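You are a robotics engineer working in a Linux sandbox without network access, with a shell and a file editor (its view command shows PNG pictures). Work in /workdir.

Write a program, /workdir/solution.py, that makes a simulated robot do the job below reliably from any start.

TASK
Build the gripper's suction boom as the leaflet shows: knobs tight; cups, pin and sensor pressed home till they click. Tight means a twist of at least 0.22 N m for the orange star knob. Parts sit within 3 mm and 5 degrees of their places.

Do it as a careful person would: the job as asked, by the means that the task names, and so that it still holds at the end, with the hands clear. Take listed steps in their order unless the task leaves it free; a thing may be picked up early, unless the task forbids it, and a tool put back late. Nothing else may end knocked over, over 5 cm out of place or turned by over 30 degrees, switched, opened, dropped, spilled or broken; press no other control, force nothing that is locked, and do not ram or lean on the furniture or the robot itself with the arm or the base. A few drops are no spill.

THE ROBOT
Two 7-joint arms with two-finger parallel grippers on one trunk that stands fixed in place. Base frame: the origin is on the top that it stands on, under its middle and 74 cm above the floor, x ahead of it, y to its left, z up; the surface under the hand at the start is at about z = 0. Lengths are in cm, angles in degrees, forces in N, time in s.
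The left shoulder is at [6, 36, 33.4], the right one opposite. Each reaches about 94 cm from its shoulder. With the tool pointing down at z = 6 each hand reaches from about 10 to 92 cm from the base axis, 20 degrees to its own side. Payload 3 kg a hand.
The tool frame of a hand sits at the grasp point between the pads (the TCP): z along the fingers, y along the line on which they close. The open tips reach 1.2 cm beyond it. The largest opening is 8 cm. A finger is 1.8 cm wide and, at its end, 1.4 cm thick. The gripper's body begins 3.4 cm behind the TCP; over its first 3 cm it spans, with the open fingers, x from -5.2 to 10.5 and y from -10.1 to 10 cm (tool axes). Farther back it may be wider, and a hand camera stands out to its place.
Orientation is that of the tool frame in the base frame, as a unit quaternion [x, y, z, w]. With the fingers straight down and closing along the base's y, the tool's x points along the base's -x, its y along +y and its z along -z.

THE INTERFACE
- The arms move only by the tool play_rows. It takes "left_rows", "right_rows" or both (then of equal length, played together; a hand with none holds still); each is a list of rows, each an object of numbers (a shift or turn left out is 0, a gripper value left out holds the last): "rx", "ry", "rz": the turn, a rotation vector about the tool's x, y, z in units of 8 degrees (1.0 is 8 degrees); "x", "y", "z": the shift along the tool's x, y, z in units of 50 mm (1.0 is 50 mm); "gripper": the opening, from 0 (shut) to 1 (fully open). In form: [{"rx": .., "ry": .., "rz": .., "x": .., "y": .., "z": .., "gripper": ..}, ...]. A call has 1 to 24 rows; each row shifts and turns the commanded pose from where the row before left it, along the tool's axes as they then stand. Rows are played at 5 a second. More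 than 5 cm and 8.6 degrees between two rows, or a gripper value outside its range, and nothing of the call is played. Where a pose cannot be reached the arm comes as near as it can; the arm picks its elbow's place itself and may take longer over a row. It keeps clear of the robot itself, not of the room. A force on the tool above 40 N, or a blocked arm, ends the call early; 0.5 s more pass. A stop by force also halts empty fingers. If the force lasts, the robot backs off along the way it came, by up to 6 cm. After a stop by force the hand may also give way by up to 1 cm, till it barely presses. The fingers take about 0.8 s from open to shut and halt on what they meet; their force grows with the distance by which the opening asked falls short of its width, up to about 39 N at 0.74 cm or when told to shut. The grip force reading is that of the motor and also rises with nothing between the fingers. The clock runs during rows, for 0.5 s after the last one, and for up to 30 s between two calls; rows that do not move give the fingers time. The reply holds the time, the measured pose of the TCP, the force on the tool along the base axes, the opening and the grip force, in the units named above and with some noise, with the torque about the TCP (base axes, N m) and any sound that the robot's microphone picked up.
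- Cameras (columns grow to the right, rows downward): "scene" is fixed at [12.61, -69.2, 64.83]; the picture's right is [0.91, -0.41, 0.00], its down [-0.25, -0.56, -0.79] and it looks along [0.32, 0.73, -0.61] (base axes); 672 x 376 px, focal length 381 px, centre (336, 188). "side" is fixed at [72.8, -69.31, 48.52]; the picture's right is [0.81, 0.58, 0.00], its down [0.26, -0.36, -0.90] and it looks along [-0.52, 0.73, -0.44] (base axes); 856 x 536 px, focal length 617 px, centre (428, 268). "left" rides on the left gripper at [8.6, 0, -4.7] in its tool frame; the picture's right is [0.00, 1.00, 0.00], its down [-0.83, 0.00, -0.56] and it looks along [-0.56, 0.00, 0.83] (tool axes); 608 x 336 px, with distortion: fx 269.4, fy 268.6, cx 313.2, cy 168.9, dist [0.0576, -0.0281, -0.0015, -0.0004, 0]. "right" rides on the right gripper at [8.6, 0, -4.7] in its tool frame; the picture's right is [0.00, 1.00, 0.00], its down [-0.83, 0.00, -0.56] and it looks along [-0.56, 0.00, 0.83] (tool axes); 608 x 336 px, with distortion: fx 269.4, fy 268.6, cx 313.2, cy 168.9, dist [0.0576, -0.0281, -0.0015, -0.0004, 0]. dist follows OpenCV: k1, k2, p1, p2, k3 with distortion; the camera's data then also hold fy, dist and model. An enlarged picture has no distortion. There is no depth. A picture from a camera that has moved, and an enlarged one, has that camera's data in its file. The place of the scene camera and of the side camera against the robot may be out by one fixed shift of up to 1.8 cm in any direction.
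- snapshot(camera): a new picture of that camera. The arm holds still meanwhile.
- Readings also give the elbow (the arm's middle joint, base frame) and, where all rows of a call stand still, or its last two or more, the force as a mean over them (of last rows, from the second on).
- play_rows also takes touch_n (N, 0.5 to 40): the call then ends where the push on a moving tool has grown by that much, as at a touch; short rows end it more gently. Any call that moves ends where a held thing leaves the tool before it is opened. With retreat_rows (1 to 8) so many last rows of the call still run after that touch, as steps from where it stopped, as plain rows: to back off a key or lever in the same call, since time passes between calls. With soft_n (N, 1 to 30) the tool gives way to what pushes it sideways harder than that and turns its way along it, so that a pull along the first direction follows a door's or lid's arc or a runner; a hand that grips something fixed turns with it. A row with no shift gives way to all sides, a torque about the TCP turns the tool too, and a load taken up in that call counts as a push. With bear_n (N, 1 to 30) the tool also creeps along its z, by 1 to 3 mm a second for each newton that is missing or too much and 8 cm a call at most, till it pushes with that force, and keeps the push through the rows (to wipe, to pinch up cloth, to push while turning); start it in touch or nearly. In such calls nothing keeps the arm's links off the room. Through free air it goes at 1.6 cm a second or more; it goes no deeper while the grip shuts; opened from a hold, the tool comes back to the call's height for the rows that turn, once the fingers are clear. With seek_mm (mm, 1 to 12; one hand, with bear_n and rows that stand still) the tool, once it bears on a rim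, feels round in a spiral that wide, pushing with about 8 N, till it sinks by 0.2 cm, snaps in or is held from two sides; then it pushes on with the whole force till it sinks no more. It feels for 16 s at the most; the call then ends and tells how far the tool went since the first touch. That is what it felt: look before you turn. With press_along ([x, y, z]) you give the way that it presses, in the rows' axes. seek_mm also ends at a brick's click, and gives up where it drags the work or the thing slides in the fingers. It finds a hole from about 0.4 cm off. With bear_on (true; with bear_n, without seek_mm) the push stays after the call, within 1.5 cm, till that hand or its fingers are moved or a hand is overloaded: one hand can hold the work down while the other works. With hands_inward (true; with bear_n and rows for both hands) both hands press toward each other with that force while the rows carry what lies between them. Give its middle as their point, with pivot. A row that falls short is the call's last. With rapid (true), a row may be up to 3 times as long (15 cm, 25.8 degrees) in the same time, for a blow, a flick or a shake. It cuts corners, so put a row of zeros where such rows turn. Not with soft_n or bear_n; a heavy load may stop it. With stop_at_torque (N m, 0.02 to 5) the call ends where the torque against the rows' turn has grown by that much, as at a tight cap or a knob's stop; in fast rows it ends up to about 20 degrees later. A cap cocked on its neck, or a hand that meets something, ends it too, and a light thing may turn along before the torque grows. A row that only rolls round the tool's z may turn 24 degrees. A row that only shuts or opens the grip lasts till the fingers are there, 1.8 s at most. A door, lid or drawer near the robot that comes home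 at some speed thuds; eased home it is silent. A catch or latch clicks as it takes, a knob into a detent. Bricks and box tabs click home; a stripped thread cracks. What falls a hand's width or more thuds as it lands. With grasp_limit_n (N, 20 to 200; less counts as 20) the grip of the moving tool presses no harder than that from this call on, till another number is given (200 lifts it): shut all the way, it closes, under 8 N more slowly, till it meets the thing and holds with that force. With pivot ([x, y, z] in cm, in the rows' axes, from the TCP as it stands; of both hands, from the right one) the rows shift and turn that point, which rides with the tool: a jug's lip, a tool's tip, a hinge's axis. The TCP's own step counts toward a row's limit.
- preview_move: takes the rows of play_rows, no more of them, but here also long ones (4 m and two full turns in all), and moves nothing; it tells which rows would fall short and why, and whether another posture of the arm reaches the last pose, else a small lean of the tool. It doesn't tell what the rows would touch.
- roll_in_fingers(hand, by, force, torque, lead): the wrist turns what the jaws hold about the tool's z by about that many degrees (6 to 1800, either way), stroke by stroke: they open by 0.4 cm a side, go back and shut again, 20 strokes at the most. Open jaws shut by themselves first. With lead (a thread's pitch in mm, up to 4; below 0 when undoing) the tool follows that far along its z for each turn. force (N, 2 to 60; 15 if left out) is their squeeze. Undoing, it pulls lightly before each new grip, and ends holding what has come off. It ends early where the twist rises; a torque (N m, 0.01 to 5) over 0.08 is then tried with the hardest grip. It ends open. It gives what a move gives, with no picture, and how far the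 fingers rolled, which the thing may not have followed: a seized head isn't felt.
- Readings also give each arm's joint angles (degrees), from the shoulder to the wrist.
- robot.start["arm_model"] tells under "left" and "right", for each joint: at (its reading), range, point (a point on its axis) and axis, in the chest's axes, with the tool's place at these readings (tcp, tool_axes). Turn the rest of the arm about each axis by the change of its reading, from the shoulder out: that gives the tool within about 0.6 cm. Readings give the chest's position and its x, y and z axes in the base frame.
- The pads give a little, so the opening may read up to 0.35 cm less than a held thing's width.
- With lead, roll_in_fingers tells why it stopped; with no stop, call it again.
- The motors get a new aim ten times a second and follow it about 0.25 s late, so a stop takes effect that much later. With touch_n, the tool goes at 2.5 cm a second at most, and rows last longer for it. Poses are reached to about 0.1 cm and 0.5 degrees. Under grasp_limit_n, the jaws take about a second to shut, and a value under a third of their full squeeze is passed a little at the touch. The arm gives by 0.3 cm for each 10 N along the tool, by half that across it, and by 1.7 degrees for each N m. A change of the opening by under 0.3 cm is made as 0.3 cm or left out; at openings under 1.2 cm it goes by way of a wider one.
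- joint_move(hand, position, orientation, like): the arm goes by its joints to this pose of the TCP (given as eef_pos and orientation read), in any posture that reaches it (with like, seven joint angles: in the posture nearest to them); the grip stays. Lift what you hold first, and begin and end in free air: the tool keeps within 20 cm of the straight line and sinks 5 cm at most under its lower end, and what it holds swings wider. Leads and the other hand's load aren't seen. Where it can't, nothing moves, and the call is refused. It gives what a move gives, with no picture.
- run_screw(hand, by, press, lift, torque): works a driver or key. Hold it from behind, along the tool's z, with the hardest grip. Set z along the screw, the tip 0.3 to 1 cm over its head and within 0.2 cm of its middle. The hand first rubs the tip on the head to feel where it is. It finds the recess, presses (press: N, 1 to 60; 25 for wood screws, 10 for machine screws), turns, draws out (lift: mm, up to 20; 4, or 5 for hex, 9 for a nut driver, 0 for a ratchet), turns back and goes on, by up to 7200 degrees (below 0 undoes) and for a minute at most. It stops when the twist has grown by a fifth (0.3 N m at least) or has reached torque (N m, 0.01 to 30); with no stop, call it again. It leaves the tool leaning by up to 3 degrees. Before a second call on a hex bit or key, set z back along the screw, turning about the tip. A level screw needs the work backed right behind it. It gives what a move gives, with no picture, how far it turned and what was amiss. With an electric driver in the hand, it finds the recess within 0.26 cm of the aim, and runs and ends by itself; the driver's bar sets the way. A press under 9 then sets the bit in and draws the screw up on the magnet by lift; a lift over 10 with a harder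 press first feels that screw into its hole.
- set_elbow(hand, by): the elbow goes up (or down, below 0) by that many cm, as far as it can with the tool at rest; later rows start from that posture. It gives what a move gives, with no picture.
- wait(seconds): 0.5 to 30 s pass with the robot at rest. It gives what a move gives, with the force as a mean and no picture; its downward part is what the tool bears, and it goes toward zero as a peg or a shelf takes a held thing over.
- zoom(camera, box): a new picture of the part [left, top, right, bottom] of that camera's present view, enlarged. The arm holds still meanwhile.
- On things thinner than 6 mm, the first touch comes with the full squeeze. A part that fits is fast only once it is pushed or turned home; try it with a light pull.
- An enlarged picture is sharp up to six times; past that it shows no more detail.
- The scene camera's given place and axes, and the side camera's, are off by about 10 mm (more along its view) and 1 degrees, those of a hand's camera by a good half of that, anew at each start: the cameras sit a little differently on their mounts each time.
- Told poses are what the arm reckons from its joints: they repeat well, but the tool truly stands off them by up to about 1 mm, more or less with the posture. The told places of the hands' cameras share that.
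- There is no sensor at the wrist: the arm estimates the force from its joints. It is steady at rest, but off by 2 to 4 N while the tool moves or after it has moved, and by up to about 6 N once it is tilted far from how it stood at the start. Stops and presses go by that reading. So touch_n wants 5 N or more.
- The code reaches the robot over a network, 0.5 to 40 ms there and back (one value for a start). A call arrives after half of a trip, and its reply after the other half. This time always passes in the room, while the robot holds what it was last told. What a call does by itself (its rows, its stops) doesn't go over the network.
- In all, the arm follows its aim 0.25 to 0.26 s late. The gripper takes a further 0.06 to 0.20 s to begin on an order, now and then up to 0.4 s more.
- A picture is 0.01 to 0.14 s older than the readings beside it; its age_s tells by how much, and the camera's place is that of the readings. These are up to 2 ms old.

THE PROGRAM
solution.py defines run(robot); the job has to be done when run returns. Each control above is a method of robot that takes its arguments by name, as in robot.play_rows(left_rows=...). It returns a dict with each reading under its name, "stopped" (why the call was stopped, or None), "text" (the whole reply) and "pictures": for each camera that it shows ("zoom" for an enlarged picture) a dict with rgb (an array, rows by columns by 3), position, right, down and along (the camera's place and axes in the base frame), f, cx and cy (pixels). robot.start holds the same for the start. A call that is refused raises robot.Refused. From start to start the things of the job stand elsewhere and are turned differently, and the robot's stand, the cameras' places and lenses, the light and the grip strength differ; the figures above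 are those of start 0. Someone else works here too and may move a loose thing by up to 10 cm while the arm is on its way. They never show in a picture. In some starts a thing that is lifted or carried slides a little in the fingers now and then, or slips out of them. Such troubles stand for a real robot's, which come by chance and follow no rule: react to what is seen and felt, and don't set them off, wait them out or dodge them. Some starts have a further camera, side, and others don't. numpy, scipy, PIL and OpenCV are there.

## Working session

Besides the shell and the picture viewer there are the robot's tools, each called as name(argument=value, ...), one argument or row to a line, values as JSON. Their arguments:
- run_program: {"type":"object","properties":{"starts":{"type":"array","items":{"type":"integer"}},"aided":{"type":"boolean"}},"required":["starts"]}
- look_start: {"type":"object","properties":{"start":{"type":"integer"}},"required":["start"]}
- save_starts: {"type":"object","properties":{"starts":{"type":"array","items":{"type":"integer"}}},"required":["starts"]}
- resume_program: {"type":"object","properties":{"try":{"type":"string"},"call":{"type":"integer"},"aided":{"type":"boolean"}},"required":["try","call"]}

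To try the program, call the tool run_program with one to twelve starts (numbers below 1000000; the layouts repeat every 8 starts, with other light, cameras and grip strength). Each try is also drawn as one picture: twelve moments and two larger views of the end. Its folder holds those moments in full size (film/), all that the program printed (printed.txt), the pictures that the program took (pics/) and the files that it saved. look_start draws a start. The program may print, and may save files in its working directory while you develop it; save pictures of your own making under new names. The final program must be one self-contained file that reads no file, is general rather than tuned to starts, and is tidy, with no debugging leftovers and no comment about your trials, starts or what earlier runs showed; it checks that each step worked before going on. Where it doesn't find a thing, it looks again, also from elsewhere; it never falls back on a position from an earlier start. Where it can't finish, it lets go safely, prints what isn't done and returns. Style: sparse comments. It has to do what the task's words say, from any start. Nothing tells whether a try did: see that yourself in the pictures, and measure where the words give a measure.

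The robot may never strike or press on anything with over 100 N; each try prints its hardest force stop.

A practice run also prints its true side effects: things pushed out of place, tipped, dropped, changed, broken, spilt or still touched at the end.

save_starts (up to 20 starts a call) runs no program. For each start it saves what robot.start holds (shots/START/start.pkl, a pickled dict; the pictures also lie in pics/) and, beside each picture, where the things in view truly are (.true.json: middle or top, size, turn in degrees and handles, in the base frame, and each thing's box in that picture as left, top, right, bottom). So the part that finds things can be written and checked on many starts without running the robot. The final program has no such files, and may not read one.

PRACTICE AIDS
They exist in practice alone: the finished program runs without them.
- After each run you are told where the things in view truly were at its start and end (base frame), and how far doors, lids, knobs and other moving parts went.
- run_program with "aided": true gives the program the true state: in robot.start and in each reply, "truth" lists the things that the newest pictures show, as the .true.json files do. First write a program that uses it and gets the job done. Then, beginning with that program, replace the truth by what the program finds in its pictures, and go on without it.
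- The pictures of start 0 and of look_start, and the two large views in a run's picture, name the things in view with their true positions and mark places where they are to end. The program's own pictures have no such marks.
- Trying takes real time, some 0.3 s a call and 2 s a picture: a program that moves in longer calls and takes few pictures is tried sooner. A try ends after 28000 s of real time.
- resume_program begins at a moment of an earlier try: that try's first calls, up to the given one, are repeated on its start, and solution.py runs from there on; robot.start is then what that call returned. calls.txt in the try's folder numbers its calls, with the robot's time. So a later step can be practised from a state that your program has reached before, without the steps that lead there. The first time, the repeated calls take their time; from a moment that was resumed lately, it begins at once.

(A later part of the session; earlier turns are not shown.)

```bash
cd /workdir && ls dev runs | head -150 && cat dev/build.sh dev/release.sh && wc -l dev/p*.py
```

```text
dev:
base.py
build.sh
cal0.py
cal1.py
dbg.py
ed.py
ev.sh
k0.py
lg.sh
m1.py
m2.py
mont.py
p1_geom.py
p2_vision.py
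p3_motion.py
p4_world.py
p5_plan.py
p6_job.py
rect.py
release.sh
release_ctx11.py
show.sh
sim.py
t1.py
t10.py
t11.py
t12.py
t13.py
t14.py
t15.py
t16.py
t17.py
t18.py
t19.py
t2.py
t20.py
t21.py
t22.py
t23.py
t24.py
t25.py
t26.py
t27.py
t28.py
t29.py
t3.py
t30.py
t31.py
t32.py
t33.py
t34.py
t35.py
t36.py
t37.py
t38.py
t4.py
t40.py
t41.py
t5.py
t6.py
t7.py
t8.py
t9.py
t_common.py
unused.py
x1.py
x10.py
x11.py
x12.py
x13.py
x14.py
x15.py
x2.py
x3.py
x4.py
x5.py
x6.py
x7.py
x8.py
x9.py

runs:
020_start0
020_start3
021_start0
021_start3
022_start0
022_start1
022_start11
022_start2
022_start4
022_start5
022_start6
022_start7
023_start2
024_start1
025_start2
026_start0
026_start1
026_start10
026_start3
026_start4
026_start5
026_start6
026_start7
027_start0
028_start0
029_start0
029_start4
030_start14
030_start15
030_start16
030_start17
030_start18
030_start19
030_start20
030_start21
030_start22
030_start25
030_start3
030_start5
031_start21
032_start11
032_start12
032_start2
032_start23
033_start10
033_start11
033_start12
033_start13
033_start14
033_start15
033_start8
033_start9
034_start0
034_start1
034_start2
034_start3
035_start0
035_start1
035_start3
035_start5
036_start1
037_start29
037_start33
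038_start41
039_start42
039_start43
039_start44
cd /workdir; cat dev/p1_geom.py dev/p2_vision.py dev/p3_motion.py dev/p4_world.py dev/p5_plan.py dev/p6_job.py dev/dbg.py $1 > solution.py; python -m py_compile solution.py
cd /workdir; cat dev/p1_geom.py dev/p2_vision.py dev/p3_motion.py dev/p4_world.py dev/p5_plan.py dev/p6_job.py | grep -v '^ *\(log\|check_truth\)(' > solution.py; python -m py_compile solution.py; grep -n 'log(\|check_truth\|dump(\|xyy' solution.py | grep -v 'np.log('
   346 dev/p1_geom.py
   309 dev/p2_vision.py
   309 dev/p3_motion.py
   333 dev/p4_world.py
   521 dev/p5_plan.py
   779 dev/p6_job.py
  2597 total
```

```bash
cd /workdir && cp -r dev dev_ctx14 && sh dev/release.sh; python dev/unused.py; awk 'length>130' solution.py | wc -l; wc -l solution.py; cat dev/dbg.py; cat dev/ev.sh dev/lg.sh
```

```text
unused in start_thread {'_height'}
unused in fault {'_pose', '_hand'}
0
2557 solution.py

# ---- dev only
import pickle, time, traceback
np.set_printoptions(precision=2, suppress=True, linewidth=200)
LOG = open('log.txt', 'w')
class Spy:
    def __init__(s, robot):
        s.r = robot; s.start = robot.start; s.Refused = robot.Refused; s.n = 0; s.clock = 0; s.truth = None; s.said = {}
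    def __getattr__(s, name):
        def f(**k):
            try:
                r = getattr(s.r, name)(**k)
            except s.r.Refused as e:
                s.n += 1
                log('REFUSED', name, e); raise
            s.n += 1
            s.clock = r.get('clock', s.clock)
            if 'truth' in r and name in ('zoom', 'snapshot'):
                T = r['truth']; s.truth = T['things'] if isinstance(T, dict) else T
            if name == 'preview_move':
                if 'fall short' in r['text']: log('  preview', ' '.join(r['text'].split())[:170])
            elif 'left_eef_pos' in r:
                h = 'left' if 'left_rows' in k or k.get('hand') == 'left' else 'right'
                extra = {a: v for a, v in r.items() if not a.startswith(('left_', 'right_', 'chest', 'left joints', 'right joints', 'stopped', 'stops so', 'head pan')) and a not in ('text', 'truth', 'pictures', 'clock')}
                extra = {a: v for a, v in extra.items() if s.said.get(a) != v or a == 'heard'}; s.said.update(extra)
                R = Rotation.from_quat(r[h + '_orientation']).as_matrix()
                log('  ', h[0], len(k.get(h + '_rows', [])), {a: v for a, v in k.items() if 'rows' not in a and name != 'joint_move'} or ('JM' if name == 'joint_move' else ''), r[h + '_eef_pos'], 'yaw %.0f lean %.0f' % (np.degrees(np.arctan2(-R[0, 1], R[1, 1])), np.degrees(np.arccos(min(1, -R[2, 2])))), 'F', r[h + '_wrist_force'], 'Tz', r[h + '_torque'][2], 'op', r[h + '_opening'], r[h + '_grip_force'], 'E', np.round(r[h + '_elbow']).astype(int), 'sw %.0f q3 %.0f' % (swivel(h, r), r[h + '_joint angles'][2]),
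                    (r['stopped'] or '').replace('the force on the tool changed by as much as was asked', 'TOUCH').split('; the comm')[0][:200], extra or '')
            return r
        return f
SPY = []
def swivel(h, r):
    S = np.array([6, 36 if h == 'left' else -36, 33.4]); u = np.array(r[h + '_eef_pos']) - 20.7 * Rotation.from_quat(r[h + '_orientation']).as_matrix()[:, 2] - S
    u /= np.linalg.norm(u); side = np.cross((0, 0, 1), u); side /= np.linalg.norm(side); e = r[h + '_elbow'] - S
    return np.degrees(np.arctan2(e @ side, e @ np.cross(u, side)))
def log(*a):
    print('%d %.0f' % (SPY[0].n, SPY[0].clock) if SPY else '', *a, file=LOG, flush=True)
def dump(x):
    def plain(v):
        if isinstance(v, Thing): return ('T', v.kind, v.pose, [tuple(q) for q in v.pieces])
        return [plain(w) for w in v] if isinstance(v, (list, tuple)) else v
    name = 'd%04d.pkl' % SPY[0].n
    pickle.dump(plain(x), open(name, 'wb')); return name
def xyy(T):
    return np.r_[T[:3, 3], np.degrees(np.arctan2(T[1, 0], T[0, 0])), np.degrees(np.arccos(np.clip(T[2, 2], -1, 1)))]
_picture = Hand.picture
def picture(self, *a, **k):
    p = _picture(self, *a, **k)
    ok, png = cv2.imencode('.png', p.rgb[:, :, ::-1])
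    p.name = 'p%04d' % SPY[0].n
    p.truth = SPY[0].truth
    pickle.dump(dict(png=png, f=p.f, cx=p.centre[0], cy=p.centre[1], side=self.side, tool=p.tool, opening=self.opening, mount=self.mount, told=self.told_mount, truth=SPY[0].truth, load=None if self.load is None else (self.load.kind, self.load.pose)), open(p.name + '.pkl', 'wb'))
    log('PIC', p.name, self.side, 'f %.0f' % p.f)
    return p
Hand.picture = picture
KN = {'black cup arm': 'arm', 'yellow stem spring': 'spring', 'red locator block': 'block', 'blue bellows cup': 'cup', 'tall locating pin': 'pin', 'orange-tipped sensor': 'sensor', 'orange star knob': 'knob'}
MID = {'arm': (2.3, 0, 3.65), 'block': (0, 0, 1.5), 'knob': (0, 0, 1.2), 'spring': (0, 0, 1.65), 'cup': (0, 0, 2.05), 'pin': (0, 0, 5.05), 'sensor': (0, 0, 4.05)}
def check_truth(thing, picture):
    T = [t for t in getattr(picture, 'truth', None) or [] if KN.get(t['name']) == thing.kind]
    if T:
        m = carried(thing.pose, MID[thing.kind])
        t = min(T, key=lambda t: np.linalg.norm(m - t['centre']))
        sy = SYMMETRY.get(thing.kind)
        log('    truth err', m - t['centre'], 'yaw %.1f' % ((xyy(thing.pose)[3] - t['yaw'] - 90 - 30 * (sy == 60) + sy / 2) % sy - sy / 2) if sy else '', 'tilt', t['tilt'], 'vs %.1f' % xyy(thing.pose)[4])
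_run = run
def run(robot):
    robot = Spy(robot); SPY.append(robot)
    t0 = time.process_time()
    _run(robot)
    log('END', time.process_time() - t0)
# usage: ev.sh RUNNO -> troubles of each start
for d in /workdir/runs/$1_start*; do echo "== $(basename $d) swings $(grep -c SWING $d/log.txt) elbow $(grep -o '^[0-9]* [0-9]*    l .* E \[[^]]*\]' $d/log.txt | sed 's/.*E \[ *//; s/\]//' | awk '{if($2>m)m=$2}END{print m}') $(grep END $d/log.txt)"
grep "TROUBLE\|REFUSED\|GUARD\|NO ROUTE\|ENTER\|GONE\|SWEEP\|passed its limit\|blocked\|leant\|Error" $d/log.txt | sed 's/the [a-z]* hand was stopped: stopped in row [0-9]* ([a-z]* hand): the held thing left the tool.*/DROP/; s/yaw .*stopped in row//' | cut -c1-${2:-110} | head -${3:-14}; done
# usage: lg.sh RUN  -> log without motion lines
grep -v '^[0-9]* [0-9]*    [lr] [0-9]' /workdir/runs/$1/log.txt | grep -v ' PIC ' | cut -c1-220
```

```bash
cd /workdir && sh dev/build.sh && tail -5 solution.py && df -h /workdir | tail -1
```

```text
def run(robot):
    robot = Spy(robot); SPY.append(robot)
    t0 = time.process_time()
    _run(robot)
    log('END', time.process_time() - t0)
/dev/vda        252G   12G   70G  15% /
```

run_program(
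  starts=[86,87,88,89,90,91,92,93],
  aided=false,
)

```text
start 86: the program ran to its end; ended at 2413 s after 1564 calls; force stops 0; side effects: none; picture: runs/050_start86/film.png
truly, at the start (base frame, cm): black cup arm middle [17.4, 19.3, 3.7], turned -123.0 degrees; yellow stem spring middle [43.0, 18.6, 1.7], turned -92.0 degrees; black cup arm middle [30.5, 23.6, 3.7], turned -68.0 degrees; yellow stem spring middle [46.7, 27.1, 1.7], turned -101.0 degrees; black cup arm middle [31.8, 34.4, 3.7], turned -79.0 degrees; yellow stem spring middle [51.8, 28.9, 1.7], turned -115.0 degrees; red locator block middle [32.3, -33.4, 1.5], turned -88.0 degrees; blue bellows cup middle [43.0, -29.0, 2.9], turned -90.0 degrees; blue bellows cup middle [43.0, -37.0, 2.9], turned -90.0 degrees; blue bellows cup middle [43.0, -45.0, 2.9], turned -90.0 degrees; tall locating pin middle [26.0, -47.0, 5.6], turned -90.0 degrees; orange-tipped sensor middle [32.0, -47.0, 4.6], turned -90.0 degrees; orange star knob middle [34.1, -3.4, 1.2], turned -84.0 degrees; orange star knob middle [42.3, 6.7, 1.2], turned -87.0 degrees; orange star knob middle [39.9, -6.1, 1.2], turned -92.0 degrees; orange star knob middle [45.7, -5.9, 1.2], turned -115.0 degrees
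truly, at the end (base frame, cm): black cup arm middle [32.3, -23.5, 8.9], turned -90.0 degrees; yellow stem spring middle [34.9, -23.6, 9.9], turned 123.0 degrees; black cup arm middle [32.3, 9.5, 8.9], turned -90.0 degrees; yellow stem spring middle [35.0, 9.5, 9.9], turned -116.0 degrees; black cup arm middle [27.7, -12.5, 8.9], turned 90.0 degrees; yellow stem spring middle [25.1, -12.5, 9.9], turned 174.0 degrees; red locator block middle [30.0, -1.5, 6.7], turned -90.0 degrees; blue bellows cup middle [35.0, -23.5, 13.7], turned -75.0 degrees; blue bellows cup middle [25.0, -12.5, 13.7], turned -46.0 degrees; blue bellows cup middle [35.0, 9.5, 13.7], turned -30.0 degrees; tall locating pin middle [25.0, -1.5, 12.2], turned 15.0 degrees; orange-tipped sensor middle [35.0, -1.5, 11.2], turned 15.0 degrees; orange star knob middle [30.0, 9.5, 9.4], turned -94.0 degrees; orange star knob middle [30.0, -12.5, 9.4], turned -145.0 degrees; orange star knob middle [30.0, -23.5, 9.4], turned -154.0 degrees; orange star knob middle [30.0, -1.5, 9.4], turned -20.0 degrees
The boom is built.

start 87: the program ran to its end; ended at 2000 s after 1305 calls; force stops 0; side effects: none; picture: runs/050_start87/film.png
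truly, at the start (base frame, cm): black cup arm middle [21.7, 30.0, 3.7], turned -91.0 degrees; yellow stem spring middle [38.8, 27.3, 1.7], turned -87.0 degrees; black cup arm middle [25.1, 39.1, 3.7], turned -93.0 degrees; yellow stem spring middle [49.7, 36.0, 1.7], turned -117.0 degrees; black cup arm middle [31.6, 46.8, 3.7], turned -64.0 degrees; yellow stem spring middle [47.1, 30.4, 1.7], turned -76.0 degrees; red locator block middle [28.5, -27.2, 1.5], turned -68.0 degrees; blue bellows cup middle [43.0, -19.0, 2.9], turned -90.0 degrees; blue bellows cup middle [43.0, -27.0, 2.9], turned -90.0 degrees; blue bellows cup middle [43.0, -35.0, 2.9], turned -90.0 degrees; tall locating pin middle [26.0, -37.0, 5.6], turned -90.0 degrees; orange-tipped sensor middle [32.0, -37.0, 4.6], turned -90.0 degrees; orange star knob middle [42.2, 22.7, 1.2], turned -82.0 degrees; orange star knob middle [33.6, 14.2, 1.2], turned -71.0 degrees; orange star knob middle [36.4, 7.8, 1.2], turned -97.0 degrees; orange star knob middle [36.8, -7.4, 1.2], turned -116.0 degrees
truly, at the end (base frame, cm): black cup arm middle [32.3, -13.5, 8.9], turned -90.0 degrees; yellow stem spring middle [35.0, -13.5, 9.9], turned -103.0 degrees; black cup arm middle [27.7, -2.6, 8.9], turned 90.0 degrees; yellow stem spring middle [25.1, -2.6, 9.9], turned -173.0 degrees; black cup arm middle [32.3, 19.6, 8.9], turned -90.0 degrees; yellow stem spring middle [35.0, 19.5, 9.9], turned -61.0 degrees; red locator block middle [30.0, 8.5, 6.7], turned -90.0 degrees; blue bellows cup middle [35.0, -13.5, 13.7], turned -135.0 degrees; blue bellows cup middle [25.0, -2.6, 13.7], turned -75.0 degrees; blue bellows cup middle [35.0, 19.6, 13.7], turned -30.0 degrees; tall locating pin middle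 [25.0, 8.5, 12.2], turned -77.0 degrees; orange-tipped sensor middle [35.0, 8.5, 11.2], turned 15.0 degrees; orange star knob middle [30.0, -13.5, 9.4], turned 89.0 degrees; orange star knob middle [30.0, -2.5, 9.4], turned 152.0 degrees; orange star knob middle [30.0, 19.5, 9.4], turned 149.0 degrees; orange star knob middle [30.0, 8.5, 9.4], turned -31.0 degrees
The boom is built.

start 88: the program ran to its end; ended at 1901 s after 1180 calls; force stops 0; side effects: none; picture: runs/050_start88/film.png
truly, at the start (base frame, cm): black cup arm middle [29.6, 30.5, 3.7], turned -88.0 degrees; yellow stem spring middle [41.3, 29.7, 1.7], turned -90.0 degrees; black cup arm middle [29.9, 38.3, 3.7], turned -87.0 degrees; yellow stem spring middle [40.6, 36.2, 1.7], turned -73.0 degrees; black cup arm middle [40.3, 50.4, 3.7], turned -60.0 degrees; yellow stem spring middle [44.6, 39.7, 1.7], turned -78.0 degrees; red locator block middle [26.0, -28.3, 1.5], turned -91.0 degrees; blue bellows cup middle [43.0, -19.0, 2.9], turned -90.0 degrees; blue bellows cup middle [43.0, -27.0, 2.9], turned -90.0 degrees; blue bellows cup middle [43.0, -35.0, 2.9], turned -90.0 degrees; tall locating pin middle [26.0, -37.0, 5.6], turned -90.0 degrees; orange-tipped sensor middle [32.0, -37.0, 4.6], turned -90.0 degrees; orange star knob middle [45.7, 20.9, 1.2], turned -68.0 degrees; orange star knob middle [38.1, -1.1, 1.2], turned -70.0 degrees; orange star knob middle [38.9, 16.4, 1.2], turned -90.0 degrees; orange star knob middle [47.0, 9.4, 1.2], turned -112.0 degrees
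truly, at the end (base frame, cm): black cup arm middle [32.3, -13.6, 8.9], turned -90.0 degrees; yellow stem spring middle [35.1, -13.6, 9.9], turned -121.0 degrees; black cup arm middle [27.7, -2.5, 8.9], turned 90.0 degrees; yellow stem spring middle [25.0, -2.5, 9.9], turned -162.0 degrees; black cup arm middle [32.3, 19.5, 8.9], turned -90.0 degrees; yellow stem spring middle [35.0, 19.5, 9.9], turned -108.0 degrees; red locator block middle [30.0, 8.4, 6.7], turned -90.0 degrees; blue bellows cup middle [35.0, -13.6, 13.7], turned -136.0 degrees; blue bellows cup middle [25.0, -2.5, 13.7], turned -75.0 degrees; blue bellows cup middle [35.0, 19.5, 13.7], turned -30.0 degrees; tall locating pin middle [25.0, 8.5, 12.2], turned -76.0 degrees; orange-tipped sensor middle [35.0, 8.4, 11.2], turned 16.0 degrees; orange star knob middle [30.0, -2.5, 9.4], turned -149.0 degrees; orange star knob middle [30.0, -13.5, 9.4], turned 93.0 degrees; orange star knob middle [30.0, 8.5, 9.4], turned -148.0 degrees; orange star knob middle [30.0, 19.5, 9.4], turned -87.0 degrees
The boom is built.

start 89: the program ran to its end; ended at 2052 s after 1423 calls; force stops 0; side effects: none; picture: runs/050_start89/film.png
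truly, at the start (base frame, cm): black cup arm middle [26.8, 48.5, 3.7], turned -79.0 degrees; yellow stem spring middle [35.2, 40.4, 1.7], turned -66.0 degrees; black cup arm middle [12.0, 51.4, 3.7], turned -98.0 degrees; yellow stem spring middle [35.3, 46.1, 1.7], turned -71.0 degrees; black cup arm middle [20.0, 60.3, 3.7], turned -61.0 degrees; yellow stem spring middle [35.6, 60.7, 1.7], turned -94.0 degrees; red locator block middle [24.0, -10.5, 1.5], turned -114.0 degrees; blue bellows cup middle [38.0, -4.0, 2.9], turned -90.0 degrees; blue bellows cup middle [38.0, -12.0, 2.9], turned -90.0 degrees; blue bellows cup middle [38.0, -20.0, 2.9], turned -90.0 degrees; tall locating pin middle [21.0, -22.0, 5.6], turned -90.0 degrees; orange-tipped sensor middle [27.0, -22.0, 4.6], turned -90.0 degrees; orange star knob middle [39.1, 33.3, 1.2], turned -100.0 degrees; orange star knob middle [29.1, 15.1, 1.2], turned -127.0 degrees; orange star knob middle [32.4, 31.9, 1.2], turned -70.0 degrees; orange star knob middle [32.4, 5.8, 1.2], turned -121.0 degrees
truly, at the end (base frame, cm): black cup arm middle [22.7, 12.4, 8.9], turned 90.0 degrees; yellow stem spring middle [30.0, 1.5, 9.9], turned 160.0 degrees; black cup arm middle [27.3, 1.5, 8.9], turned -90.0 degrees; yellow stem spring middle [20.0, 12.4, 9.9], turned -116.0 degrees; black cup arm middle [27.3, 34.6, 8.9], turned -90.0 degrees; yellow stem spring middle [30.1, 34.5, 9.9], turned -125.0 degrees; red locator block middle [25.0, 23.6, 6.7], turned -90.0 degrees; blue bellows cup middle [30.0, 1.5, 13.7], turned -120.0 degrees; blue bellows cup middle [20.0, 12.4, 13.7], turned -60.0 degrees; blue bellows cup middle [30.0, 34.6, 13.7], turned -45.0 degrees; tall locating pin middle [20.1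, 23.5, 12.3], turned -135.0 degrees; orange-tipped sensor middle [30.0, 23.6, 11.2], turned 75.0 degrees; orange star knob middle [25.0, 1.5, 9.4], turned 30.0 degrees; orange star knob middle [25.0, 34.5, 9.4], turned -176.0 degrees; orange star knob middle [25.0, 23.5, 9.4], turned -22.0 degrees; orange star knob middle [25.0, 12.5, 9.4], turned -88.0 degrees
The boom is built.

start 90: the program ran to its end; ended at 1838 s after 1180 calls; force stops 0; side effects: none; picture: runs/050_start90/film.png
truly, at the start (base frame, cm): black cup arm middle [29.2, 33.1, 3.7], turned -96.0 degrees; yellow stem spring middle [50.0, 24.2, 1.7], turned -117.0 degrees; black cup arm middle [24.5, 40.8, 3.7], turned -93.0 degrees; yellow stem spring middle [48.2, 33.0, 1.7], turned -63.0 degrees; black cup arm middle [34.3, 49.0, 3.7], turned -103.0 degrees; yellow stem spring middle [47.5, 42.1, 1.7], turned -62.0 degrees; red locator block middle [28.7, -28.5, 1.5], turned -85.0 degrees; blue bellows cup middle [43.0, -19.0, 2.9], turned -90.0 degrees; blue bellows cup middle [43.0, -27.0, 2.9], turned -90.0 degrees; blue bellows cup middle [43.0, -35.0, 2.9], turned -90.0 degrees; tall locating pin middle [26.0, -37.0, 5.6], turned -90.0 degrees; orange-tipped sensor middle [32.0, -37.0, 4.6], turned -90.0 degrees; orange star knob middle [36.7, 9.4, 1.2], turned -123.0 degrees; orange star knob middle [44.0, 12.4, 1.2], turned -106.0 degrees; orange star knob middle [38.8, 0.7, 1.2], turned -110.0 degrees; orange star knob middle [36.6, -7.3, 1.2], turned -126.0 degrees
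truly, at the end (base frame, cm): black cup arm middle [27.7, -2.5, 8.9], turned 90.0 degrees; yellow stem spring middle [35.0, -13.5, 9.9], turned 152.0 degrees; black cup arm middle [32.3, -13.5, 8.9], turned -90.0 degrees; yellow stem spring middle [35.0, 19.4, 9.9], turned -63.0 degrees; black cup arm middle [32.3, 19.4, 8.9], turned -90.0 degrees; yellow stem spring middle [25.1, -2.5, 9.9], turned -166.0 degrees; red locator block middle [30.0, 8.5, 6.7], turned -90.0 degrees; blue bellows cup middle [35.0, -13.5, 13.7], turned -136.0 degrees; blue bellows cup middle [25.0, -2.5, 13.7], turned -75.0 degrees; blue bellows cup middle [35.0, 19.4, 13.7], turned -30.0 degrees; tall locating pin middle [25.0, 8.6, 12.2], turned -75.0 degrees; orange-tipped sensor middle [35.0, 8.5, 11.2], turned 16.0 degrees; orange star knob middle [30.0, 19.5, 9.4], turned 145.0 degrees; orange star knob middle [30.0, 8.5, 9.4], turned -37.0 degrees; orange star knob middle [30.0, -13.5, 9.4], turned -159.0 degrees; orange star knob middle [30.0, -2.5, 9.4], turned -155.0 degrees
The boom is built.

start 91: the program ran to its end; ended at 2554 s after 1559 calls; force stops 0; side effects: none; picture: runs/050_start91/film.png
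truly, at the start (base frame, cm): black cup arm middle [30.4, 40.5, 3.7], turned -93.0 degrees; yellow stem spring middle [46.1, 37.7, 1.7], turned -50.0 degrees; black cup arm middle [25.5, 50.2, 3.7], turned -94.0 degrees; yellow stem spring middle [34.1, 46.9, 1.7], turned -63.0 degrees; black cup arm middle [31.4, 58.1, 3.7], turned -64.0 degrees; yellow stem spring middle [40.6, 54.6, 1.7], turned -107.0 degrees; red locator block middle [15.3, -15.1, 1.5], turned -105.0 degrees; blue bellows cup middle [43.0, -9.0, 2.9], turned -90.0 degrees; blue bellows cup middle [43.0, -17.0, 2.9], turned -90.0 degrees; blue bellows cup middle [43.0, -25.0, 2.9], turned -90.0 degrees; tall locating pin middle [26.0, -27.0, 5.6], turned -90.0 degrees; orange-tipped sensor middle [32.0, -27.0, 4.6], turned -90.0 degrees; orange star knob middle [35.3, 24.3, 1.2], turned -90.0 degrees; orange star knob middle [42.5, 26.4, 1.2], turned -52.0 degrees; orange star knob middle [45.8, 20.2, 1.2], turned -69.0 degrees; orange star knob middle [46.4, 10.3, 1.2], turned -108.0 degrees
truly, at the end (base frame, cm): black cup arm middle [32.3, -3.5, 8.9], turned -90.0 degrees; yellow stem spring middle [25.1, 7.4, 9.9], turned -155.0 degrees; black cup arm middle [27.7, 7.5, 8.9], turned 90.0 degrees; yellow stem spring middle [34.9, -3.5, 9.9], turned 145.0 degrees; black cup arm middle [32.3, 29.6, 8.9], turned -90.0 degrees; yellow stem spring middle [35.0, 29.6, 9.9], turned -138.0 degrees; red locator block middle [30.0, 18.4, 6.7], turned -90.0 degrees; blue bellows cup middle [35.0, -3.5, 13.7], turned -135.0 degrees; blue bellows cup middle [25.0, 7.5, 13.7], turned -105.0 degrees; blue bellows cup middle [35.0, 29.6, 13.7], turned -74.0 degrees; tall locating pin middle [25.1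, 18.5, 12.2], turned -120.0 degrees; orange-tipped sensor middle [35.0, 18.4, 11.2], turned -15.0 degrees; orange star knob middle [30.0, 18.5, 9.4], turned 165.0 degrees; orange star knob middle [30.0, -3.5, 9.4], turned 151.0 degrees; orange star knob middle [30.0, 7.5, 9.4], turned 85.0 degrees; orange star knob middle [30.0, 29.5, 9.4], turned 30.0 degrees
The boom is built.

start 92: the program ran to its end; ended at 2878 s after 1894 calls; force stops 0; side effects: none; picture: runs/050_start92/film.png
truly, at the start (base frame, cm): black cup arm middle [25.9, 38.2, 3.7], turned -96.0 degrees; yellow stem spring middle [42.8, 29.1, 1.7], turned -74.0 degrees; black cup arm middle [29.2, 44.0, 3.7], turned -90.0 degrees; yellow stem spring middle [35.6, 35.2, 1.7], turned -80.0 degrees; black cup arm middle [19.2, 49.9, 3.7], turned -97.0 degrees; yellow stem spring middle [40.9, 38.5, 1.7], turned -127.0 degrees; red locator block middle [26.1, -22.2, 1.5], turned -111.0 degrees; blue bellows cup middle [43.0, -14.0, 2.9], turned -90.0 degrees; blue bellows cup middle [43.0, -22.0, 2.9], turned -90.0 degrees; blue bellows cup middle [43.0, -30.0, 2.9], turned -90.0 degrees; tall locating pin middle [26.0, -32.0, 5.6], turned -90.0 degrees; orange-tipped sensor middle [32.0, -32.0, 4.6], turned -90.0 degrees; orange star knob middle [38.1, 16.6, 1.2], turned -110.0 degrees; orange star knob middle [38.8, 5.2, 1.2], turned -73.0 degrees; orange star knob middle [41.2, 22.8, 1.2], turned -118.0 degrees; orange star knob middle [33.9, -1.9, 1.2], turned -117.0 degrees
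truly, at the end (base frame, cm): black cup arm middle [27.7, 2.5, 8.9], turned 90.0 degrees; yellow stem spring middle [25.0, 2.5, 9.9], turned 180.0 degrees; black cup arm middle [32.3, 24.5, 8.9], turned -91.0 degrees; yellow stem spring middle [35.0, -8.6, 9.9], turned -110.0 degrees; black cup arm middle [32.3, -8.5, 8.9], turned -90.0 degrees; yellow stem spring middle [35.1, 24.4, 9.9], turned -143.0 degrees; red locator block middle [30.0, 13.5, 6.7], turned -90.0 degrees; blue bellows cup middle [35.0, -8.5, 13.7], turned -135.0 degrees; blue bellows cup middle [25.0, 2.5, 13.7], turned -75.0 degrees; blue bellows cup middle [35.0, 24.5, 13.7], turned -43.0 degrees; tall locating pin middle [25.0, 13.5, 12.2], turned -154.0 degrees; orange-tipped sensor middle [35.0, 13.6, 11.2], turned 56.0 degrees; orange star knob middle [30.0, 24.5, 9.4], turned 86.0 degrees; orange star knob middle [30.0, -8.5, 9.4], turned -155.0 degrees; orange star knob middle [30.0, 13.5, 9.4], turned -34.0 degrees; orange star knob middle [30.0, 2.5, 9.4], turned -32.0 degrees
The boom is built.

start 93: the program ran to its end; ended at 6198 s after 3928 calls; force stops 0; side effects: none; picture: runs/050_start93/film.png
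truly, at the start (base frame, cm): black cup arm middle [17.7, 21.8, 3.7], turned -59.0 degrees; yellow stem spring middle [39.2, 21.0, 1.7], turned -70.0 degrees; black cup arm middle [30.6, 22.5, 3.7], turned -90.0 degrees; yellow stem spring middle [45.6, 18.6, 1.7], turned -88.0 degrees; black cup arm middle [35.7, 40.3, 3.7], turned -96.0 degrees; yellow stem spring middle [32.1, 34.8, 1.7], turned -59.0 degrees; red locator block middle [28.1, -38.5, 1.5], turned -96.0 degrees; blue bellows cup middle [43.0, -29.0, 2.9], turned -90.0 degrees; blue bellows cup middle [43.0, -37.0, 2.9], turned -90.0 degrees; blue bellows cup middle [43.0, -45.0, 2.9], turned -90.0 degrees; tall locating pin middle [26.0, -47.0, 5.6], turned -90.0 degrees; orange-tipped sensor middle [32.0, -47.0, 4.6], turned -90.0 degrees; orange star knob middle [41.5, 12.4, 1.2], turned -113.0 degrees; orange star knob middle [37.1, -4.5, 1.2], turned -93.0 degrees; orange star knob middle [43.2, 2.2, 1.2], turned -56.0 degrees; orange star knob middle [43.5, -9.4, 1.2], turned -110.0 degrees
truly, at the end (base frame, cm): black cup arm middle [58.1, 21.4, 3.9], turned 169.0 degrees; yellow stem spring middle [39.2, 21.0, 1.7], turned -70.0 degrees; black cup arm middle [27.7, -12.5, 8.9], turned 90.0 degrees; yellow stem spring middle [45.6, 18.6, 1.7], turned -88.0 degrees; black cup arm middle [32.3, 9.5, 8.9], turned -90.0 degrees; yellow stem spring middle [32.1, 34.8, 1.7], turned -59.0 degrees; red locator block middle [28.1, -38.5, 1.5], turned -96.0 degrees; blue bellows cup middle [43.0, -29.0, 2.9], turned -90.0 degrees; blue bellows cup middle [43.0, -37.0, 2.9], turned -90.0 degrees; blue bellows cup middle [43.0, -45.0, 2.9], turned -90.0 degrees; tall locating pin middle [26.0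, -47.0, 5.6], turned -90.0 degrees; orange-tipped sensor middle [32.0, -47.0, 4.6], turned -90.0 degrees; orange star knob middle [41.5, 12.4, 1.2], turned -113.0 degrees; orange star knob middle [18.0, 7.1, 1.2], turned 110.0 degrees; orange star knob middle [42.1, 29.2, 1.2], turned 90.0 degrees; orange star knob middle [43.5, -9.4, 1.2], turned -110.0 degrees
Stopped: the arm could not be brought to stud 4
Not done: the arm at stud 4 is not mounted; the block at stud 2 is not mounted; the knob at stud 1 is not mounted; the knob at stud 2 is not mounted; the knob at stud 3 is not mounted; the knob at stud 4 is not mounted; the spring at stud 1 is not mounted; the spring at stud 3 is not mounted; the spring at stud 4 is not mounted; the cup at stud 1 is not mounted; the cup at stud 3 is not mounted; the cup at stud 4 is not mounted; the sensor at stud 2 is not mounted; the pin at stud 2 is not mounted
```

```bash
cd /workdir && sh dev/ev.sh 050 130 40
```

```text
== 050_start86 swings 24 elbow 44 1564 2413 END 235.17524165700002
170 243 TROUBLE DROP
183 260 ENTER arm [39.69 30.61  1.8 ] None False
262 316 NO ROUTE d0262.pkl
262 316 TROUBLE no free way for the right hand
283 350 ENTER arm [39.8  30.71  1.8 ] None False
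323 433 ENTER arm [34.11 38.96  2.36] None False
343 466 TROUBLE DROP
355 480 ENTER arm [32.93 37.88  2.36] None False
1177 1871 TROUBLE DROP
1189 1884 ENTER spring [51.26 28.25  1.61] None False
1276 2006 TROUBLE DROP
1288 2018 ENTER spring [43.46 -4.49  1.  ] None False
1325 2078 ENTER spring [44.28 25.21  1.  ] None False
1355 2128 ENTER spring [47.16 26.84  1.61] None False
== 050_start87 swings 14 elbow 46 1305 2000 END 132.63132155000002
1004 1593 TROUBLE the spring has been moved
1021 1615 ENTER spring [56.16 38.37  1.61] None False
== 050_start88 swings 11 elbow 47 1180 1901 END 118.389636161
== 050_start89 swings 20 elbow 52 1423 2052 END 155.124405685
88 48 NO ROUTE d0088.pkl
189 51 NO ROUTE d0189.pkl
372 323 TROUBLE the arm was not gripped
392 345 ENTER arm [46.77 55.04  2.36] None False
== 050_start90 swings 13 elbow 46 1180 1838 END 118.82724849499999
== 050_start91 swings 21 elbow 46 1559 2554 END 377.045226111
89 128 TROUBLE the knob has been moved
114 167 ENTER knob [36.71 14.91  1.25] None False
737 1239 TROUBLE DROP
750 1254 ENTER knob [49.18 -7.25  1.04] None False
785 1334 ENTER knob [ 54.9  -35.46   1.04] None False
815 1405 ENTER knob [ 55.41 -36.75   1.04] None False
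849 1482 ENTER knob [ 54.43 -36.4    1.04] None False
892 1569 ENTER knob [ 57.14 -34.2    1.04] None False
922 1641 ENTER knob [ 56.04 -36.68   1.04] None False
964 1722 ENTER knob [ 54.28 -36.28   1.42] None False
1001 1775 ENTER knob [ 55.88 -35.2    1.25] None False
1020 1801 TROUBLE DROP
1032 1811 ENTER knob [ 55.89 -35.19   1.25] None False
== 050_start92 swings 21 elbow 47 1894 2878 END 353.099616287
537 938 TROUBLE DROP
549 952 ENTER knob [25.92 -1.54  1.53] None False
554 980 SWEEP knob left 35 1.8 [25.92 -1.54  1.53] -> [24.17 -6.34  1.53] lean 13 [20.76  2.27  6.59] [22.32 -6.6   6.59]
573 1007 TROUBLE DROP
596 1042 ENTER pin [ 25.98 -32.04   4.98] None False
600 1069 SWEEP knob left 24 2.3 [25.92 -1.54  1.53] -> [23.33  5.45  1.53] lean 12 [23.34 -4.93  7.39] [18.84  2.87  7.39]
680 1148 ENTER knob [25.4   4.37  1.53] None False
682 1148 SWEEP knob left 35 3.0 [25.4   4.37  1.53] -> [22.59  9.13  1.53] lean 17 [21.71 -1.84  6.17] [20.41  5.54  6.17]
728 1245 ENTER knob [25.72 10.67  1.53] None False
730 1245 SWEEP knob left 24 0.8 [25.72 10.67  1.53] -> [24.89 12.28  1.53] lean 9 [25.65  6.03  8.41] [26.17  8.98  8.41]
805 1344 ENTER knob [25.15 12.73  1.53] None False
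810 1372 SWEEP knob left -24 1.5 [25.15 12.73  1.53] -> [23.75 14.3   1.53] lean 9 [24.62  7.68  7.61] [23.12 10.28  7.61]
862 1456 ENTER knob [23.81 14.73  1.53] None False
864 1456 SWEEP knob right -45 4.6 [23.81 14.73  1.53] -> [18.55 19.17  1.53] lean 16 [22.64  9.22  6.4 ] [16.89 14.04  6.4 ]
1008 1567 ENTER knob [18.19 19.12  1.53] None False
1108 1630 ENTER knob [18.07 -5.91  1.53] None False
1140 1690 ENTER knob [ 55.42 -40.23   1.42] None False
1170 1735 ENTER knob [ 56.09 -37.97   1.25] None False
1743 2636 TROUBLE DROP
1755 2646 ENTER sensor [34.17  0.    1.02] None False
1760 2674 SWEEP sensor left -24 1.8 [34.17  0.    1.02] -> [37.15 -4.89  1.02] lean 48 [35.78  2.43  8.15] [38.78 -2.76  8.15]
1802 2746 ENTER sensor [37.98 -4.96  1.02] None False
== 050_start93 swings 54 elbow 45 3928 6198 END 2090.27865265
159 283 ENTER pin [42.76 -0.2   4.43] None False
512 748 TROUBLE the arm has slipped out of the fingers
537 792 ENTER arm [24.66 27.91  2.36] None False
558 823 TROUBLE DROP
571 840 ENTER arm [32.15 20.64  1.8 ] None False
605 911 ENTER arm [56.02 39.01  1.8 ] None False
635 976 ENTER arm [55.6  38.95  2.36] None False
658 1011 TROUBLE DROP
671 1030 ENTER arm [79.79 44.88  2.36] None False
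680 1056 GONE arm [ 79.79  46.87   0.   -89.92   0.  ]
680 1056 TROUBLE something has been moved
911 1455 NO ROUTE d0911.pkl
911 1455 ENTER arm [79.61 39.7   5.27] None False
915 1478 GONE arm [ 79.69  40.57   2.31 -90.74  23.76]
915 1478 TROUBLE something has been moved
1009 1641 GONE knob [ 42.    28.99   0.   150.     0.  ]
1023 1672 ENTER arm [ 79.79 -61.2    2.36] None False
1031 1704 ENTER knob [42.1  29.22  1.25] None False
1039 1721 GONE arm [ 79.79 -63.18   0.    89.91   0.  ]
1039 1721 TROUBLE something has been moved
1051 1735 ENTER arm [ 80.16 -42.54   2.36] None False
1060 1763 GONE arm [ 80.15 -40.56  -0.   -89.88   0.  ]
1060 1763 TROUBLE something has been moved
1326 2192 NO ROUTE d1326.pkl
1326 2192 ENTER arm [ 78.78 -40.93   1.69] None False
1340 2239 TROUBLE the arm has been moved
1614 2683 NO ROUTE d1614.pkl
1614 2683 ENTER arm [78.54 37.59  2.97] None False
1630 2730 TROUBLE the arm was not gripped
1821 2928 NO ROUTE d1821.pkl
1916 2938 NO ROUTE d1916.pkl
2064 3152 NO ROUTE d2064.pkl
2064 3152 ENTER arm [79.95 23.47  2.79] None False
2069 3172 TROUBLE the arm is not where it was
2188 3406 ENTER arm [ 79.9  -61.58   3.93] None False
2196 3427 GONE arm [ 79.83 -63.56   1.57  89.98   1.54]
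2196 3427 TROUBLE something has been moved
2213 3446 ENTER arm [ 80.16 -42.87   2.36] None False
2222 3472 GONE arm [ 80.15 -40.89   0.   -89.85   0.  ]
2222 3472 TROUBLE something has been moved
```

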